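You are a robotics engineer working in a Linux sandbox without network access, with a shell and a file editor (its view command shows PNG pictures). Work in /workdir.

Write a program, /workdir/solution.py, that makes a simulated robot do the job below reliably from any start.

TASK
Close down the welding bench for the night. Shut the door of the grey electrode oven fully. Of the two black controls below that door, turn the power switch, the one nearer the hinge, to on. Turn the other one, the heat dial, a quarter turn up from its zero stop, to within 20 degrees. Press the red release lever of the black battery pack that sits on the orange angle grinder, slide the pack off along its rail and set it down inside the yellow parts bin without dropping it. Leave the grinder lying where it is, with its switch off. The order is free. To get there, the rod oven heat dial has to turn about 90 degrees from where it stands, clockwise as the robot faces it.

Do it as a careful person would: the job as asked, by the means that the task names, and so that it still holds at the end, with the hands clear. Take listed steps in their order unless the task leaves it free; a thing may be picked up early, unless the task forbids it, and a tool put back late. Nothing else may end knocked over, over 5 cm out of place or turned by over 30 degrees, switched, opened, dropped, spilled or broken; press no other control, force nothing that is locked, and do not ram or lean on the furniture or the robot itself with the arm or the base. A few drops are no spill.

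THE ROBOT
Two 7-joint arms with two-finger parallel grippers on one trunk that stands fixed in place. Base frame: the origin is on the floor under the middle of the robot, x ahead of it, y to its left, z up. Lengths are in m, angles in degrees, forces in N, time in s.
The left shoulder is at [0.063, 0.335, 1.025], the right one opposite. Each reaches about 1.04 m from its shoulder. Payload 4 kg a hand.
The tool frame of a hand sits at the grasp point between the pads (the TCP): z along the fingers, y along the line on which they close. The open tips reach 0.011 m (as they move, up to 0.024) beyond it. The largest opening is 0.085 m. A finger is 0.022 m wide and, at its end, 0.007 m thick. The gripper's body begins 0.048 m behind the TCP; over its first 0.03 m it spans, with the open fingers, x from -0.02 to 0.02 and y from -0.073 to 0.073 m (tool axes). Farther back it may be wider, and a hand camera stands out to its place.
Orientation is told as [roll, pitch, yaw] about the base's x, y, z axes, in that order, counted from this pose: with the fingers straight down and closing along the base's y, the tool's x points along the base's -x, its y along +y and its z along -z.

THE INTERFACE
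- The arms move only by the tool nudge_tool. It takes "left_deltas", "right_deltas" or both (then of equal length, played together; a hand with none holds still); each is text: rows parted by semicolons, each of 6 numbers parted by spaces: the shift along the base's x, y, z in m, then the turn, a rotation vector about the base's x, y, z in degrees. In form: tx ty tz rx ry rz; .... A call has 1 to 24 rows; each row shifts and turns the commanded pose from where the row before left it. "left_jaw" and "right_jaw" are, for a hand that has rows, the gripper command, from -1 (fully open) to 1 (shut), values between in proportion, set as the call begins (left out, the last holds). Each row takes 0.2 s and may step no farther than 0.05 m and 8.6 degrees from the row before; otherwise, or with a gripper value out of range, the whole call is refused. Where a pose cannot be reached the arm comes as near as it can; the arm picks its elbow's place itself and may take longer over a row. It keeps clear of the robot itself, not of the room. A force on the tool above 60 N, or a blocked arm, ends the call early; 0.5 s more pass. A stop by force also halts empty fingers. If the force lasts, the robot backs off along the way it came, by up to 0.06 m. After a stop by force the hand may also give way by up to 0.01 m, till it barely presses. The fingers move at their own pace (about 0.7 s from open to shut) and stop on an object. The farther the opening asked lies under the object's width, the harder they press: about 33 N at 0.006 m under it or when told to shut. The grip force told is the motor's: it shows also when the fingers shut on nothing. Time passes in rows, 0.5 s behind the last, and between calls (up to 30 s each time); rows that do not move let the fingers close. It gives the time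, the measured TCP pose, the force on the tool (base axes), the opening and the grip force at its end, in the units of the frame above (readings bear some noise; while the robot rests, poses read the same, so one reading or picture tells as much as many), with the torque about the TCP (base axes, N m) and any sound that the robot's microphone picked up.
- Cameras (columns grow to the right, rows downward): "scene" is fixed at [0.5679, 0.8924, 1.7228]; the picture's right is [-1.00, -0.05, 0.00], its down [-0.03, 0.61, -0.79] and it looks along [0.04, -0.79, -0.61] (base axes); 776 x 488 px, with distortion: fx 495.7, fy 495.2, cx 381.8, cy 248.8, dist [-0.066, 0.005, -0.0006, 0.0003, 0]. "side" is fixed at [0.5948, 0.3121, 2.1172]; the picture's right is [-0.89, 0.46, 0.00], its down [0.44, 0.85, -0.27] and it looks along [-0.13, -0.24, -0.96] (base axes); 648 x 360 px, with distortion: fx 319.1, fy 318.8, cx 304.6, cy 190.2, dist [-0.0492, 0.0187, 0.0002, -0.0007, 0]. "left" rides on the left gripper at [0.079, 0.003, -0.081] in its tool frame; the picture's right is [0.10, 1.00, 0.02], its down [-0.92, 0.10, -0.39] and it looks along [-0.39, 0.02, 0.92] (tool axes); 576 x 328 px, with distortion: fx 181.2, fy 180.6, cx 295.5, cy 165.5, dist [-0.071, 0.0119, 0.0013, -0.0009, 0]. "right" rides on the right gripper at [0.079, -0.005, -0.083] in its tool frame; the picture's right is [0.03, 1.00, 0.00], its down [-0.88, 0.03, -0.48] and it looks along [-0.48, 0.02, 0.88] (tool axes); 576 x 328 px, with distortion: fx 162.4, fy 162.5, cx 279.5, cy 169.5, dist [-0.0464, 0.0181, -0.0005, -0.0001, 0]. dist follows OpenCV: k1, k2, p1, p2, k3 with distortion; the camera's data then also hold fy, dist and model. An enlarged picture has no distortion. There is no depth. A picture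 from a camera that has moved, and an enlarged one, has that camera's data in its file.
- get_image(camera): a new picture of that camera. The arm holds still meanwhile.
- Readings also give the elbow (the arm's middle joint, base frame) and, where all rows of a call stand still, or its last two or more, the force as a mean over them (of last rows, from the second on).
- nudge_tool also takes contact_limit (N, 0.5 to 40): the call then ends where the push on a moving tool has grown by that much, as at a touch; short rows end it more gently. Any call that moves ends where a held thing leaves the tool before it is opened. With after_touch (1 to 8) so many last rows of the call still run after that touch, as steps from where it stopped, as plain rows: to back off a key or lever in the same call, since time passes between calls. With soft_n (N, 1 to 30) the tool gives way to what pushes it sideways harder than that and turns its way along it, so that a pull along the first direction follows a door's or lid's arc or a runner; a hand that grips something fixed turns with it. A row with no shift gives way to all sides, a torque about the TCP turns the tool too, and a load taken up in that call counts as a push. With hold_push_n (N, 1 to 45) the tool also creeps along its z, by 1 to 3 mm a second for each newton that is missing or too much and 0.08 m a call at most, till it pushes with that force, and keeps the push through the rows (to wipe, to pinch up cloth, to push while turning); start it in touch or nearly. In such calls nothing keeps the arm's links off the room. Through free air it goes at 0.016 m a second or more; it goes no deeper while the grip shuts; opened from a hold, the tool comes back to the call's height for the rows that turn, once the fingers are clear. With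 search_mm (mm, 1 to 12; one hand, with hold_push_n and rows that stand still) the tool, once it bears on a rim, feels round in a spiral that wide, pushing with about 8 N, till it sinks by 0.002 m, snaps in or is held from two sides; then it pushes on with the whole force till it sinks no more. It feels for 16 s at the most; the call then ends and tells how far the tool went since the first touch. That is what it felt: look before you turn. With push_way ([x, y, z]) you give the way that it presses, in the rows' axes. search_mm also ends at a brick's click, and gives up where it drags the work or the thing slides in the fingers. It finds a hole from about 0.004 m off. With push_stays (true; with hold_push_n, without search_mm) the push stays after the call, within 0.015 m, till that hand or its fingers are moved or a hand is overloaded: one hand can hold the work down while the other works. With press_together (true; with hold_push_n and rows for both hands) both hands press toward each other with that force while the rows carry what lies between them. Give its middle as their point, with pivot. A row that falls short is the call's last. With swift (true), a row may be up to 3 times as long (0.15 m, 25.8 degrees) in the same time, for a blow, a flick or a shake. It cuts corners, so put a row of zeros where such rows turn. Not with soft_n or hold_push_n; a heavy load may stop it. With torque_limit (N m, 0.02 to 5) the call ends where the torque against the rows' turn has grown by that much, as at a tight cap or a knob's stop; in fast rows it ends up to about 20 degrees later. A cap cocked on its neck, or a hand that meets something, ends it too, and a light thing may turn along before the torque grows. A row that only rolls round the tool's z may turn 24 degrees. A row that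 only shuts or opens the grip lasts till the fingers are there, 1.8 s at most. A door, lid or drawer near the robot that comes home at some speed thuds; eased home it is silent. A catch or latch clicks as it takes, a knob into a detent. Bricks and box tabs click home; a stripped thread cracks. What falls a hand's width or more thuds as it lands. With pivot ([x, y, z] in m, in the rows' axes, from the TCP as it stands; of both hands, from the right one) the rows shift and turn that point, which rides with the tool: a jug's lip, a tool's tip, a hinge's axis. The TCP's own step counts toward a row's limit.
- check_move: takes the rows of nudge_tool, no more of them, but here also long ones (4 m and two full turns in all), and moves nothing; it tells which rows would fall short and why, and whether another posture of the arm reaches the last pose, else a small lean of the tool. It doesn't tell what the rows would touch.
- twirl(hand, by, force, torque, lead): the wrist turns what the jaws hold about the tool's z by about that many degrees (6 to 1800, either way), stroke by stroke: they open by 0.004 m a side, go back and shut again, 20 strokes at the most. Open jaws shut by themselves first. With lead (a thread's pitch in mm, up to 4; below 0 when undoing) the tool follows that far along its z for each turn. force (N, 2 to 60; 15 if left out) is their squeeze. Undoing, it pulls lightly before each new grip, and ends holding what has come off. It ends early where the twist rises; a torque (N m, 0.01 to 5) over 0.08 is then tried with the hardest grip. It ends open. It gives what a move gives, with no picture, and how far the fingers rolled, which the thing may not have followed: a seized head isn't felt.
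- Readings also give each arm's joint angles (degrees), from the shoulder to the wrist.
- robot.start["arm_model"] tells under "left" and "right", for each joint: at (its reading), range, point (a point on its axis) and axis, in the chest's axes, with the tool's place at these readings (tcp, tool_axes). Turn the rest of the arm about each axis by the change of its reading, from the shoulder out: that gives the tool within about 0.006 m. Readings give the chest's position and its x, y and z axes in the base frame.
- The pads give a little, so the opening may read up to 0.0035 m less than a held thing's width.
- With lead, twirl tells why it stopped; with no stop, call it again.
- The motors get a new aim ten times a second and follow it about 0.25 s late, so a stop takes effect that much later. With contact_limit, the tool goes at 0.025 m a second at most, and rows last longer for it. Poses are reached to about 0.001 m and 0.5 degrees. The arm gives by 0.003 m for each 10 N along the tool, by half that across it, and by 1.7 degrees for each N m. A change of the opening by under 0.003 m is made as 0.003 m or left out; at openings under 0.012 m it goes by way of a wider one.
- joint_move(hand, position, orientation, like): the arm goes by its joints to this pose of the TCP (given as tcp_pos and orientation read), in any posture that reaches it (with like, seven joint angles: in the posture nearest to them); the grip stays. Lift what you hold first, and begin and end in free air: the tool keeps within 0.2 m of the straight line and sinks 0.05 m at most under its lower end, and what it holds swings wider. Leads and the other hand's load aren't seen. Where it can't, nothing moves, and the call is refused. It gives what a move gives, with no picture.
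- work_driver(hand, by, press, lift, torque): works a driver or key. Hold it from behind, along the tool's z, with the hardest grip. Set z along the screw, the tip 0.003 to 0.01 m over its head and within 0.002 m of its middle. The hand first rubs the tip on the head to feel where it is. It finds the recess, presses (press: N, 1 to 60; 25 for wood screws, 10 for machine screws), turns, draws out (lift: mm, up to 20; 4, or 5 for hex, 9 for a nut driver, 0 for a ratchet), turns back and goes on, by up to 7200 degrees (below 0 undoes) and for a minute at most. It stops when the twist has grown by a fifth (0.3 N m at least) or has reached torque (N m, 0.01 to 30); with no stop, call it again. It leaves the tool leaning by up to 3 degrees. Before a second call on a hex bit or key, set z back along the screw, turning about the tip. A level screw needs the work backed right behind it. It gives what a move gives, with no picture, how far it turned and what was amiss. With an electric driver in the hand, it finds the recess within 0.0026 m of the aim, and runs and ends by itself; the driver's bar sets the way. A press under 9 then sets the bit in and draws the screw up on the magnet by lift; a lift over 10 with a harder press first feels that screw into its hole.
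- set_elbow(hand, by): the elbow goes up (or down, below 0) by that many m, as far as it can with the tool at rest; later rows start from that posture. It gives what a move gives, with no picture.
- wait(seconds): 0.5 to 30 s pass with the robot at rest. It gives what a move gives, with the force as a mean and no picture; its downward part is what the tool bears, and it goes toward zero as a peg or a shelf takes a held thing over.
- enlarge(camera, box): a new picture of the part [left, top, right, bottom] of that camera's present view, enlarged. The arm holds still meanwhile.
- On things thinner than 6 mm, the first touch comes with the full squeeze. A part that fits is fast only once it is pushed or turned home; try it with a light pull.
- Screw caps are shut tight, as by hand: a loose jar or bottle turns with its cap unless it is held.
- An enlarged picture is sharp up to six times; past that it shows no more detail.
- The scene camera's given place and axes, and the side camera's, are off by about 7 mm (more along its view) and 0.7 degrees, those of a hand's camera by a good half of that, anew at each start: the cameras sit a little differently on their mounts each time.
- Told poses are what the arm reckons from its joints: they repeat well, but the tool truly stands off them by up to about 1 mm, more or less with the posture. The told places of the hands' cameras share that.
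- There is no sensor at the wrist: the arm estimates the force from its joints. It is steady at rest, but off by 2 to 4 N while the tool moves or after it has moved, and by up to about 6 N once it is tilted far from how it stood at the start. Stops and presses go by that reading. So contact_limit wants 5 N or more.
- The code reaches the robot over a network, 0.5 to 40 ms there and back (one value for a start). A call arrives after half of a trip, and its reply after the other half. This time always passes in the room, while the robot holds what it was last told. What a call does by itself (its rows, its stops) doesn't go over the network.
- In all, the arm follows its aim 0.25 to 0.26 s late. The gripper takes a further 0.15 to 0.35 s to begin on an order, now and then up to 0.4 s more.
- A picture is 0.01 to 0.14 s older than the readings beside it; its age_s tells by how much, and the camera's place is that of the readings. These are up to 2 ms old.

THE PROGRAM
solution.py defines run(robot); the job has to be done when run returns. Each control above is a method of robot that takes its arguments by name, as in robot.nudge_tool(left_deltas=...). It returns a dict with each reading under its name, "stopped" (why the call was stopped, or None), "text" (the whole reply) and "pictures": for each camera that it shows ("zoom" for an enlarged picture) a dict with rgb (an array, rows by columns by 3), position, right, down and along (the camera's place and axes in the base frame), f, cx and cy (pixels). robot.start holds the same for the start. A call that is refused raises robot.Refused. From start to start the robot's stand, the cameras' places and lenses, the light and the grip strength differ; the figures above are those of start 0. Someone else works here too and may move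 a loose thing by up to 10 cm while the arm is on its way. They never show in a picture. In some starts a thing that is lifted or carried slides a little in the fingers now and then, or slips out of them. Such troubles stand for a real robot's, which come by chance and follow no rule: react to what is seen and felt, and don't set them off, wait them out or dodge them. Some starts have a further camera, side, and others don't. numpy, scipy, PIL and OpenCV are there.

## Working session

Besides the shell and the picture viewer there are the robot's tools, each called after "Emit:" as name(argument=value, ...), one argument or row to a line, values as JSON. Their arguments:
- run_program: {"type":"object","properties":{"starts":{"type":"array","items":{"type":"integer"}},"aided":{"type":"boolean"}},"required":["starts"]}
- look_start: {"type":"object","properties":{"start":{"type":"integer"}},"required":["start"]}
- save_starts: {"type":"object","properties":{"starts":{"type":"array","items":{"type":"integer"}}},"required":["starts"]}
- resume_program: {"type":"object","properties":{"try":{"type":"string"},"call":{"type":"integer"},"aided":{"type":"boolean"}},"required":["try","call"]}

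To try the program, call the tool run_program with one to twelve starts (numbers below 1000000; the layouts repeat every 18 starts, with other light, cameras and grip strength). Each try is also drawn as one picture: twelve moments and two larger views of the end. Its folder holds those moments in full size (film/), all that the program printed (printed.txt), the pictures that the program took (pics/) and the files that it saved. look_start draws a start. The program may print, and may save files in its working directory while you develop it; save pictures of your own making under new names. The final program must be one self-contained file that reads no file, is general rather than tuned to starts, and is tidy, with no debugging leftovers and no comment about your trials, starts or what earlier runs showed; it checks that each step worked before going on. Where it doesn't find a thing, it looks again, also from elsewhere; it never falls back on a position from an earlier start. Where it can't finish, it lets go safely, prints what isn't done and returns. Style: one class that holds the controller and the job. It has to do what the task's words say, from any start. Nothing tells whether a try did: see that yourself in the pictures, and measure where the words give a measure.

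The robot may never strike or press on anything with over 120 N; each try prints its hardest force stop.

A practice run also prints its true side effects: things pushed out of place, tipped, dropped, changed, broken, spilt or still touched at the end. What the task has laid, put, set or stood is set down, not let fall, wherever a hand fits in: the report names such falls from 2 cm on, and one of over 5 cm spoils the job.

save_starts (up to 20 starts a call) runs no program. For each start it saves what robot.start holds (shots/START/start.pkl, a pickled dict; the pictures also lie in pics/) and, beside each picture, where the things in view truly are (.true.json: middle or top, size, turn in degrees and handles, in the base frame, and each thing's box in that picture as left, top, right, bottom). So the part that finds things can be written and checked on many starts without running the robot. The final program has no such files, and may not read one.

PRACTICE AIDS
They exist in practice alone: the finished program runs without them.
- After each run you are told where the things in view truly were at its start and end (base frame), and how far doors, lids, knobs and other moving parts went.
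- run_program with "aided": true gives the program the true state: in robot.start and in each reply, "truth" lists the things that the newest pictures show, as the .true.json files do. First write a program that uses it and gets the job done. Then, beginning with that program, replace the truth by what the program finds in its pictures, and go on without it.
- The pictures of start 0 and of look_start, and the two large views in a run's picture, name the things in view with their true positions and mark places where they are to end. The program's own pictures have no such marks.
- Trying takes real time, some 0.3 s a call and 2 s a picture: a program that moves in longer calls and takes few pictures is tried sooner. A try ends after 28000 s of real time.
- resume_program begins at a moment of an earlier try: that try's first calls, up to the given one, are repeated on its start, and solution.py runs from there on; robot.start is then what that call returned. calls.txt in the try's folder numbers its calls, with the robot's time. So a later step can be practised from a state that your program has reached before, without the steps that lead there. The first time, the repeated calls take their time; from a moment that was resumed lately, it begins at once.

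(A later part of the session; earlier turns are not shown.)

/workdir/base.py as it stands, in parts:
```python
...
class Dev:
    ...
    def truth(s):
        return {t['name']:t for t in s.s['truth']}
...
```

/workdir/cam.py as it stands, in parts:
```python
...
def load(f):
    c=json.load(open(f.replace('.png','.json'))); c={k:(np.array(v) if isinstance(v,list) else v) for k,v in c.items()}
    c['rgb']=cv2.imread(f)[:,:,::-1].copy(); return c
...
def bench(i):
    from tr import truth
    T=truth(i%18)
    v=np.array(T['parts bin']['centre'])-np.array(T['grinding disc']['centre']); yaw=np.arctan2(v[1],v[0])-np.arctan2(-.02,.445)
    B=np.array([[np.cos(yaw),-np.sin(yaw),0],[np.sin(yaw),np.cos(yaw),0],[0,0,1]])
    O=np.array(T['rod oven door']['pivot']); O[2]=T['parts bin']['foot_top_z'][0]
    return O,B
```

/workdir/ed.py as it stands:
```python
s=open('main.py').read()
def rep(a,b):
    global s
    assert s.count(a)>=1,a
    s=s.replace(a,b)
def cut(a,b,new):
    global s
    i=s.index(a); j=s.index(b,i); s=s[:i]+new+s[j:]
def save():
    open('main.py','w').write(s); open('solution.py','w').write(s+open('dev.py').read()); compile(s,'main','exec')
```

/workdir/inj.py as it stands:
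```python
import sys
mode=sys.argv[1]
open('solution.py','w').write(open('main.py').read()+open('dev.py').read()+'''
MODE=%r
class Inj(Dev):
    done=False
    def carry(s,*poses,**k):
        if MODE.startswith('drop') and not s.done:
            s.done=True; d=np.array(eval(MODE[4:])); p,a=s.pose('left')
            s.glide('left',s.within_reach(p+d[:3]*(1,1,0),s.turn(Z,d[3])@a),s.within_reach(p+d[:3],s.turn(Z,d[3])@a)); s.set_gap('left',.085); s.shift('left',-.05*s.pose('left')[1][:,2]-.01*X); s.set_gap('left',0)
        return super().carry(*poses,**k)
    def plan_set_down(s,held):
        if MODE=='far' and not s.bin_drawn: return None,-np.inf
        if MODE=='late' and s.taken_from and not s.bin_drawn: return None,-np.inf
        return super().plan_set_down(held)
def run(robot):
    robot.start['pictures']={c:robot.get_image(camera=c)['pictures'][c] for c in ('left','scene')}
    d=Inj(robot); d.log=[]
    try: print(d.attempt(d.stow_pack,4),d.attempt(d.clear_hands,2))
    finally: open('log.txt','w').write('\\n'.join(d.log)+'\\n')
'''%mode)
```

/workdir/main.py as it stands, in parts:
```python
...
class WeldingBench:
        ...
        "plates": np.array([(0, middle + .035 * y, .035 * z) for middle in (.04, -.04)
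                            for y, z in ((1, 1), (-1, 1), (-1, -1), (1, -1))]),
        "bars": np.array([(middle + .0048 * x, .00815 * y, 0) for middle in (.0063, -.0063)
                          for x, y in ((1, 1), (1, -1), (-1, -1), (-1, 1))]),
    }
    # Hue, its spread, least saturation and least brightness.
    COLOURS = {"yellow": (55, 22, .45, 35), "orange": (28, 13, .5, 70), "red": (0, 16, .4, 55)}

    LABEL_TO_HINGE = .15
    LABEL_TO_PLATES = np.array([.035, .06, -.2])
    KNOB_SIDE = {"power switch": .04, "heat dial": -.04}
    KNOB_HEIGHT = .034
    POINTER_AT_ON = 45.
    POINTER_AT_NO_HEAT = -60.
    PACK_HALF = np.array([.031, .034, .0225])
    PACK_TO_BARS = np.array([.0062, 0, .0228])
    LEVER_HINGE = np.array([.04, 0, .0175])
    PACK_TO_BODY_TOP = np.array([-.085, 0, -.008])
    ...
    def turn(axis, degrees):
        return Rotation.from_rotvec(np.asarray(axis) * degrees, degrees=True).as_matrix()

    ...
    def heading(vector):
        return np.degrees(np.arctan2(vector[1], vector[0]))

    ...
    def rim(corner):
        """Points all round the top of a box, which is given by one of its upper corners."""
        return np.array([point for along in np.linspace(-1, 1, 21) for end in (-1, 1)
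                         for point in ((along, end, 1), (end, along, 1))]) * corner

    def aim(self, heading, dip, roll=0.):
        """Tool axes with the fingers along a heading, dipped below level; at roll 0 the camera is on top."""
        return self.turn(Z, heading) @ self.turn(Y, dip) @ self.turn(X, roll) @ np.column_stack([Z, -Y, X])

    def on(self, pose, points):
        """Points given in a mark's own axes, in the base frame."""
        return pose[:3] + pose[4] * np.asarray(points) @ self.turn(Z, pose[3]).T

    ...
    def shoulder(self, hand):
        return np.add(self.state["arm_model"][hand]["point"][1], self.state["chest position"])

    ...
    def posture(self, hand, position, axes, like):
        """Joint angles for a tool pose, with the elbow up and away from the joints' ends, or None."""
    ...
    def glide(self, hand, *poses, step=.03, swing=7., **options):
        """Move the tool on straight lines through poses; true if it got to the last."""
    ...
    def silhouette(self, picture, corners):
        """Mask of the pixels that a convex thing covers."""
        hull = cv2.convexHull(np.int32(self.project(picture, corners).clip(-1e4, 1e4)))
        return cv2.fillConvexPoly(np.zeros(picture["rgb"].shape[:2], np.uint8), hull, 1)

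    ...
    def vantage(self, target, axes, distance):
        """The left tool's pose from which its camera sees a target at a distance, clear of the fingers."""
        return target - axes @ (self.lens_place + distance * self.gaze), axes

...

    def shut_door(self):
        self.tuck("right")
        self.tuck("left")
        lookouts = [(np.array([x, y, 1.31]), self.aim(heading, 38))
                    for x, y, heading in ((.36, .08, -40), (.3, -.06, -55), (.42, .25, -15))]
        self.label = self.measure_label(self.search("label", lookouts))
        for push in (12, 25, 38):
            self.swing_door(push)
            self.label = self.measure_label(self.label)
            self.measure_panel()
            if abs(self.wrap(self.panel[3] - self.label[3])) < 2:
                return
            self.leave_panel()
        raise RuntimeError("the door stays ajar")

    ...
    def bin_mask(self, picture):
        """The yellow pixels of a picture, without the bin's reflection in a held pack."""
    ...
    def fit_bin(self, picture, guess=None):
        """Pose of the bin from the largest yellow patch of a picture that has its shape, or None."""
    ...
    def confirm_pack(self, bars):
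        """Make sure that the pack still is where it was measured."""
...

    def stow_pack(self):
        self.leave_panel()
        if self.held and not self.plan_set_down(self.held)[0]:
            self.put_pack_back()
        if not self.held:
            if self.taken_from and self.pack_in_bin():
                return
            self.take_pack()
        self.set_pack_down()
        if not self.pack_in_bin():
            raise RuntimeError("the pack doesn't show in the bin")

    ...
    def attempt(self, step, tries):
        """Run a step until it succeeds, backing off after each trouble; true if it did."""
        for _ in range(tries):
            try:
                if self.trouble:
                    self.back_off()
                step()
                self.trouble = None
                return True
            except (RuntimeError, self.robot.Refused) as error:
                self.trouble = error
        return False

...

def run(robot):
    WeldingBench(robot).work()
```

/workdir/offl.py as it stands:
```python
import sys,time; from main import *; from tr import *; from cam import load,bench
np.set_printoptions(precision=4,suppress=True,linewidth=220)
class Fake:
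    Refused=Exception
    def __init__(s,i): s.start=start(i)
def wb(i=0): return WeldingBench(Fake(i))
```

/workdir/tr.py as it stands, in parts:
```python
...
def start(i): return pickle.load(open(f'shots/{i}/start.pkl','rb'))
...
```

```bash
cd /workdir && cp main.py main_v3.py && cat > tmp/e6.py <<'E'
from ed import *
rep("except (RuntimeError, self.robot.Refused) as error:","except (RuntimeError, ValueError, cv2.error, self.robot.Refused) as error:")
save()
s=open('inj.py').read().replace("def run(robot):\n    robot.start['pictures']","""    np_=0; nb=0
    def measure_pack(s,b):
        r=super().measure_pack(b); s.np_+=1
        return r+(.03,.06,0,0,0) if MODE=='stale' and s.np_==1 else r
    def set_pack_down(s):
        s.nb+=1
        if MODE=='stale' and s.nb==1: s.bin=s.bin+(-.05,.08,0,0,0)
        return super().set_pack_down()
def run(robot):\n    robot.start['pictures']""")
open('inj.py','w').write(s)
E
python3 tmp/e6.py; python3 inj.py stale; cat > tmp/j.py <<'E'
from offl import *
for i in (1,3,6,7,2):
    w=wb(i); O,B=bench(i); y0=np.degrees(np.arctan2(B[1,0],B[0,0]))
    for op in (20,50,65):
        yaw=y0-op; hinge=np.r_[O[:2],1.16]; label=np.r_[hinge-.15*w.turn(Z,yaw)@Y,yaw,1]
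        q=np.array([37,-22,-1,96,-2,54,2.]); out=[]
        h=(yaw+w.heading(label[:3]-w.shoulder('left')))/2
        ax=w.aim(np.clip(-35,yaw-15,yaw+15),40)
        for P in [w.vantage(label[:3],a,.21) for a in (w.aim(h-15,42,20),w.aim(h+15,42,-20))]+[(hinge-w.turn(Z,yaw)@(.06,.225,0)-.024*ax[:,2],ax)]:
            n=w.posture('left',*P,q); out.append(None if n is None else n.round().astype(int)); q=q if n is None else n
        print(i,op,*out)
E
python3 tmp/j.py; awk 'length>120{print FILENAME": "FNR": "length}' main.py; wc -l main.py
```

```text
1 20 [48  1  0 92 -2 40 23] [ 75  12   0  78  42  64 -85] [ 72  16   0  85  42  45 -59]
1 50 [ 33  -6   0  98 -32  50  66] [ 71  -5  -1  97  34  52 -69] [ 80   1   0 102  47  48 -69]
1 65 [ 22  -7   0  98 -41  61  83] [ 63 -13  -2 103  22  46 -51] [ 69 -12   0 114  28  34 -36]
3 20 [ 30 -12   0 105 -13  40  37] [ 70   2   0  93  45  65 -92] [ 62   4   0  99  41  40 -57]
3 50 [  6 -15   1 107 -42  61  84] [ 65 -17  -2 108  36  55 -73] [ 65 -14   0 115  37  40 -51]
3 65 [ -8 -13   1 106 -47  75 100] [ 49 -27  -5 113  17  49 -46] [ 52 -25   1 121  11  35 -14]
6 20 [ 30  -7   0 101 -22  41  50] [ 70   2   0  93  43  59 -86] [ 63   5   0  98  37  37 -50]
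6 50 [  8  -8   1 103 -44  63  90] [ 59 -17  -2 108  27  47 -59] [ 62 -13   0 114  29  35 -39]
6 65 [ -3  -6   1 100 -48  76 103] [ 40 -24  -4 112   1  44 -23] [ 33 -21   1 119 -29  39  40]
7 20 [49  4  0 90 -6 38 28] [ 77  16   0  75  42  62 -84] [ 74  21   0  77  41  47 -58]
7 50 [ 34  -2   0  96 -35  49  71] [ 73  -2  -1  96  34  48 -68] [ 78   4   0  99  44  43 -62]
7 65 [ 24  -2   0  96 -43  60  87] [ 65 -10  -1 103  21  42 -49] [ 65  -8   0 111  16  29 -20]
2 20 [44  5  0 88 -1 39 21] [ 71  18   0  72  42  65 -86] [ 67  23   0  73  40  48 -57]
2 50 [ 30  -1   0  95 -31  47  64] [ 68   0   0  94  36  51 -72] [ 71   6   0  96  43  42 -59]
2 65 [ 21  -2   0  95 -41  57  81] [ 62  -8  -1 101  26  44 -56] [ 66  -5   0 107  32  34 -42]
main.py: 395: 121
1061 main.py
```

Emit:
resume_program(
  try="023_start31",
  call=64,
)

```text
start 31: the program ran to its end; ended at 256 s after 88 calls; force stops 0; side effects: none; picture: runs/028_start31/film.png
truly, at the start (base frame, m): rod oven door middle [0.472, -0.145, 1.129], turned to 39.4 degrees (shut 0.0, open 110.0); rod oven power switch middle [0.598, -0.064, 0.968], turned to -0.0 degrees (shut 0.0, open 90.0); rod oven heat dial middle [0.59, -0.143, 0.968], turned to -0.0 degrees (shut 0.0, open 120.0); angle grinder middle [0.594, 0.257, 0.949], turned 174.0 degrees; battery pack middle [0.703, 0.217, 0.981], turned 174.0 degrees; parts bin middle [0.914, 0.175, 0.953], turned 174.0 degrees; grinding disc middle [0.474, 0.24, 0.985], turned to 0.0 degrees (shut 0.0, open 360.0); angle grinder switch middle [0.563, 0.231, 0.976], slid to 0.0 (shut 0.0, open 0.012)
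truly, at the end (base frame, m): rod oven door middle [0.582, -0.185, 1.129], turned to -0.0 degrees (shut 0.0, open 110.0); rod oven power switch middle [0.598, -0.064, 0.968], turned to 90.0 degrees (shut 0.0, open 90.0); rod oven heat dial middle [0.589, -0.144, 0.968], turned to 91.3 degrees (shut 0.0, open 120.0); angle grinder middle [0.594, 0.258, 0.949], turned 174.0 degrees; battery pack middle [0.903, 0.157, 0.934], turned -104.0 degrees; parts bin middle [0.915, 0.175, 0.953], turned 174.0 degrees; grinding disc middle [0.474, 0.24, 0.985], turned to -0.0 degrees (shut 0.0, open 360.0); angle grinder switch middle [0.563, 0.231, 0.976], slid to 0.0 (shut 0.0, open 0.012)
truly, parts that move: rod oven door turns from 0 (shut) to 110 (open) degrees: 39.4 at the start, -0 to 39.4 on the way, -0 at the end; rod oven power switch turns from 0 (shut) to 90 (open) degrees: -0 at the start, -0 to 90 on the way, 90 at the end; rod oven heat dial turns from 0 (shut) to 120 (open) degrees: -0 at the start, -0 to 91.3 on the way, 91.3 at the end; grinding disc turns from 0 (shut) to 360 (open) degrees: 0 at the start, 0 to 0 on the way, -0 at the end; angle grinder switch slides from 0 (shut) to 12 (open) mm: 0 at the start, 0 to 0 on the way, 0 at the end; first battery pack release turns from 0 (shut) to 14 (open) degrees: -0 at the start, -0 to 11.7 on the way, -0 at the end; welding bench fourth drawer slides from 0 (shut) to 340 (open) mm: 0 at the start, 0 to 0 on the way, 0 at the end; welding bench third drawer slides from 0 (shut) to 340 (open) mm: 0 at the start, 0 to 0 on the way, 0 at the end
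trouble at 23 RuntimeError("the pack isn't where it was measured")
True True
```

```bash
cd /workdir && cat > tmp/l.py <<'E'
from offl import *
import glob,re
for d in sorted(glob.glob('runs/02[37]_start*')):
    i=int(d.split('start')[1])%18; w=wb(i); w.bench_height=truth(i)['parts bin']['foot_top_z'][0]
    F=[dict(load(f),camera='left') for f in sorted(glob.glob(d+'/pics/*_left.png'))]
    last=F[-1]; empty=min(F[:-1],key=lambda p:np.linalg.norm(p['position']-last['position'])); out=[]
    for p in (empty,last):
        w.bin=w.fit_bin(p); inside=w.silhouette(p,w.on(w.bin,w.rim(w.BIN_SIZE*(.46,.46,1))))
        dark=cv2.morphologyEx(inside&~w.bin_mask(p),cv2.MORPH_OPEN,np.ones((7,7),np.uint8)); out.append(round(dark.sum()/inside.sum(),3))
    print(d[5:],*out,end=' | ')
E
python3 tmp/l.py; echo; sed -n 385,398p main.py; sed -n '/-- pack$/,$p' main.py | sed -n 1,125p
```

```text
023_start21 0.0 0.142 | 023_start24 0.0 0.141 | 023_start250006 0.0 0.141 | 023_start31 0.0 0.133 | 023_start32 0.0 0.136 | 023_start388881 0.0 0.133 | 027_start303135 0.0 0.136 | 027_start36008 0.0 0.134 | 027_start424745 0.0 0.132 | 027_start551080 0.0 0.141 | 027_start627055 0.0 0.127 | 027_start736608 0.0 0.134 | 027_start770963 0.0 0.128 | 027_start816283 0.0 0.134 | 027_start874604 0.0 0.156 | 027_start876850 0.0 0.144 | 027_start917165 0.0 0.133 | 027_start939834 0.0 0.135 | 
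        """Every ordering of corners in a picture that could be a mark of this kind."""
        red, green, blue = cv2.split(np.asarray(picture["rgb"], np.float32))
        if kind == "label":
            quads = self.quads((red + green) / 2 - blue, (30, 45, 65, 90))
            return [np.roll(quad, k, 0) for quad in quads for k in range(4)]
        quads = self.quads(green, (130, 165, 200, 230) if kind == "bars" else np.geomspace(20, 200, 12))
        orderings = []
        for one, other in itertools.permutations(quads, 2):
            size = np.linalg.norm(one - one.mean(0))
            other = min((np.roll(other, k, 0) for k in range(4)), key=lambda quad: (quad - one).std(0).sum())
            if (other - one).std(0).sum() < .3 * size and .1 * size < np.linalg.norm((other - one).mean(0)) < 1.5 * size:
                orderings += [np.r_[np.roll(one, k, 0), np.roll(other, k, 0)] for k in range(4)]
        return orderings

    # -------------------------------------------------------------------- pack

    def bench_lookouts(self):
        return [(np.array([x, y, 1.22]), self.aim(heading, 48))
                for x, y, heading in ((.55, .3, -5), (.62, .42, 0), (.4, .25, -10), (.45, .55, 15))]

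    def measure_pack(self, bars):
        heading = self.heading(bars[:3] - self.shoulder("left"))
        directions = [self.aim(heading + 10, 52), self.aim(heading - 15, 65, 30), self.aim(heading - 55, 55)]
        return self.measure("bars", bars, directions, .2)

    def plan_grasp(self, bars):
        """A grip from end to end of the pack, tipped so that the far pad presses the lever in.

        The hand leans sideways as far as the arm needs, and as suits the bin.
        """
        middle, pack_axes = self.on(bars, -self.PACK_TO_BARS), self.turn(Z, bars[3])
        position = middle + pack_axes @ self.PACK_TO_GRIP
        side = 1 if (self.shoulder("left") - middle) @ pack_axes[:, 1] > -.1 else -1
        down = np.column_stack([-side * Y, -side * X, -Z])
        plans = []
        for tip, skew in ((12, 0), (11, 3), (10, 6), (10, 9), (8, 9), (6, 12)):
            for lean in range(20, 46):
                axes = pack_axes @ self.turn(Z, side * skew) @ self.turn(Y, tip) @ self.turn(X, -side * lean) @ down
                if self.reaches(position + pack_axes @ (.006, 0, self.RAIL), axes):
                    merit = max(self.plan_set_down(self.in_tool_frame(bars, position, axes))[1], -.001 * lean)
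                    plans.append((merit - .00003 * skew ** 2 - .0003 * (12 - tip) ** 2, axes))
                    break
        if not plans:
            raise RuntimeError("the pack is out of reach")
        return position, max(plans, key=lambda plan: plan[0])[1]

    def confirm_pack(self, bars):
        """Make sure that the pack still is where it was measured."""
        seen = self.sight("bars", bars)
        if seen:
            picture, bearings = seen[1]
            place, axes = self.viewpoint(picture)
            misses = np.cross(bearings, (self.on(bars, self.MARKS["bars"]) - place) @ axes)
            if np.linalg.norm(misses, axis=1).max() < .004:
                return
        raise RuntimeError("the pack isn't where it was measured")

    def holding_pose(self, bars, height):
        """The right tool's pose with its shut fingertips over the grinder's body, between switch and pack."""
        spot = self.on(bars, self.PACK_TO_BODY_TOP - self.PACK_TO_BARS)
        axes = self.aim(50 + np.clip(bars[3], -10, 10), 50, 45)
        tips = self.corners((-.01, -.006, self.SHUT_TIP), (.01, .006, self.SHUT_TIP)) @ axes.T
        return spot + height * Z - tips[tips[:, 2].argmin()], axes

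    def pull_pack(self, bars):
        """Hold the grinder down, squeeze the lever and draw the pack up its rail."""
        position, axes = self.plan_grasp(bars)
        pack_axes = self.turn(Z, bars[3])
        rise, roomy = self.unit(Z - axes[2, 1] * axes[:, 1]), position + .002 * pack_axes[:, 0]
        self.set_gap("left", self.OPEN)
        self.travel("left", *self.within_reach(roomy + .09 * rise, axes))
        self.glide("left", self.within_reach(roomy + .05 * rise, axes))
        self.confirm_pack(bars)
        over, pressing = self.holding_pose(bars, .03)
        way = [(over - .12 * pressing[:, 2] + aside, pressing) for aside in ((-.15, -.1, .12), (-.05, 0, 0))]
        self.set_gap("right", 0)
        self.travel("right", *way[0], self.REACHING_ACROSS)
        try:
            self.glide("right", way[1], (over, pressing))
            self.confirm_pack(bars)
            self.shift("right", -.045 * Z, step=.003, contact_limit=8)
            if abs(over[2] - self.pose("right")[0][2] - .032) > .008:
                raise RuntimeError("the right hand doesn't meet the grinder's body")
            self.play("right", [np.zeros(6)] * 8, hold_push_n=self.hold_force, push_way=[0, 0, -1], push_stays=True)
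            self.confirm_pack(bars)
            if not self.glide("left", (roomy + self.RAIL * rise, axes), (roomy, axes), step=.005, contact_limit=10):
                raise RuntimeError("the fingers don't get round the pack")
            unloaded = self.force("left")[2]
            self.glide("left", (position, axes), gap=0)
            self.set_gap("left", 0)
            pulled = self.holds_pack() and self.shift("left", self.RAIL * Z, step=.002, contact_limit=40)
            if not (pulled and self.holds_pack() and unloaded - self.force("left")[2] < 12):
                self.glide("left", (position, axes), step=.003, contact_limit=40)
                self.hold_force = 40
                raise RuntimeError("the pack doesn't come off")
            self.held, self.taken_from = self.in_tool_frame(bars, position, axes), (position, axes)
        finally:
            self.shift("right", (over[2] - min(over[2], self.pose("right")[0][2])) * Z, step=.008)
            self.glide("right", *way[::-1])
            self.take_posture("right", self.TUCKED["right"])

    def pick_up_pack(self, bars):
        """Take a pack that lies loose, from the side where the hand stays clearest of bin and grinder."""
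        position = self.on(bars, self.PACK_TO_GRIP - self.PACK_TO_BARS)
        grinder = np.r_[self.on(self.seat, -.4 * self.GRINDER_SIZE * X)[:2], self.bench_height, self.seat[3:]]
        obstacles = np.vstack([self.on(pose, self.rim(size * (.5, .5, 1)))
                               for pose, size in ((self.bin, self.BIN_SIZE), (grinder, self.GRINDER_SIZE))])
        plans = []
        for heading, dip in itertools.product(bars[3] + np.arange(0, 360, 90), (60, 70, 80)):
            axes = self.aim(heading, dip)
            askew = abs(self.wrap(heading - self.heading(position - self.shoulder("left"))))
            if askew < 110 and self.reaches(position + self.RAIL * Z, axes):
                plans.append((min(self.clearance(position[None], axes, obstacles)[0], .015) - .00003 * askew, axes))
        if not plans:
            raise RuntimeError("the loose pack is out of reach")
        axes = max(plans, key=lambda plan: plan[0])[1]
        self.travel("left", *self.within_reach(position + .12 * Z, axes))
        self.confirm_pack(bars)
        way = [self.within_reach(position + height * Z, axes) for height in (.06, .03, 0)]
        if not self.glide("left", *way, step=.005, contact_limit=8):
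            raise RuntimeError("the fingers don't get round the loose pack")
        self.set_gap("left", 0)
        if not self.holds_pack():
            raise RuntimeError("the fingers miss the loose pack")
        self.held, self.taken_from = self.in_tool_frame(bars, position, axes), (position, axes)

    def in_tool_frame(self, bars, position, axes):
        """The pack's middle and axes as seen from a tool pose."""
        return axes.T @ (self.on(bars, -self.PACK_TO_BARS) - position), axes.T @ self.turn(Z, bars[3])

    def holds_pack(self):
        return .055 < self.gap("left") < .082

    def pack_in_hand(self, held):
        """Where the pack sits in the left tool's frame, by its charge bars; None if they don't show."""
        position, axes = self.pose("left")
        bars = self.PACK_TO_BARS + self.MARKS["bars"]

        def moved(values):
```

```bash
cd /workdir && cat > tmp/e7.py <<'E'
from ed import *
rep('''            if (other - one).std(0).sum() < .3 * size and .1 * size < np.linalg.norm((other - one).mean(0)) < 1.5 * size:
''','''            offsets = (other - one) / size
            if offsets.std(0).sum() < .3 and .1 < np.linalg.norm(offsets.mean(0)) < 1.5:
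''')
rep('''    def shut_door(self):
''','''    def shut_door(self):
        """Push the door home, harder if need be, until it stands flush with the oven's panel."""
''')
rep('''    def stow_pack(self):
''','''    def stow_pack(self):
        """Bring the pack into the bin, going on from wherever it is."""
''')
rep('''    LABEL_TO_HINGE = .15
''','''    # The things' shapes, in their own axes. Pointer angles count clockwise from straight up.
    LABEL_TO_HINGE = .15
''')
rep('''        self.confirm_pack(bars)
        over, pressing''','''        self.confirm_pack(bars)

        over, pressing''')
rep('''            self.confirm_pack(bars)
            if not self.glide("left", (roomy''','''            self.confirm_pack(bars)

            if not self.glide("left", (roomy''')
save()
E
python3 tmp/e7.py; cp main.py solution.py; python3 -m pyflakes solution.py 2>&1 | head; python3 - <<'E'
import re,ast
s=open('/workdir/solution.py').read(); t=ast.parse(s)
c=[n for n in t.body if isinstance(n,ast.ClassDef)]; print('classes',len(c))
names=[n.name for n in c[0].body if isinstance(n,ast.FunctionDef)]+[n.targets[0].id for n in c[0].body if isinstance(n,ast.Assign)]
print('unused',[n for n in names if len(re.findall(r'\b'+n+r'\b',s))<2]); print('long',[i for i,l in enumerate(s.split('\n')) if len(l)>120])
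print(re.findall(r'.*(?:open\(|truth|pickle|print\().*',s))
import random; random.seed(11); print([random.randrange(100,55000)*18+k for k in (9,4,13,6,3,14)]+[random.randrange(10**6) for _ in range(6)])
E
```

```text
python3.13: No module named pyflakes
classes 1
unused ['__init__']
long []
['            print(f"done: {task}" if self.attempt(step, tries) else f"NOT DONE: {task}: {self.trouble}")']
[535455, 662134, 923359, 551094, 534801, 600872, 896580, 615917, 199126, 193630, 842950, 536775]
```

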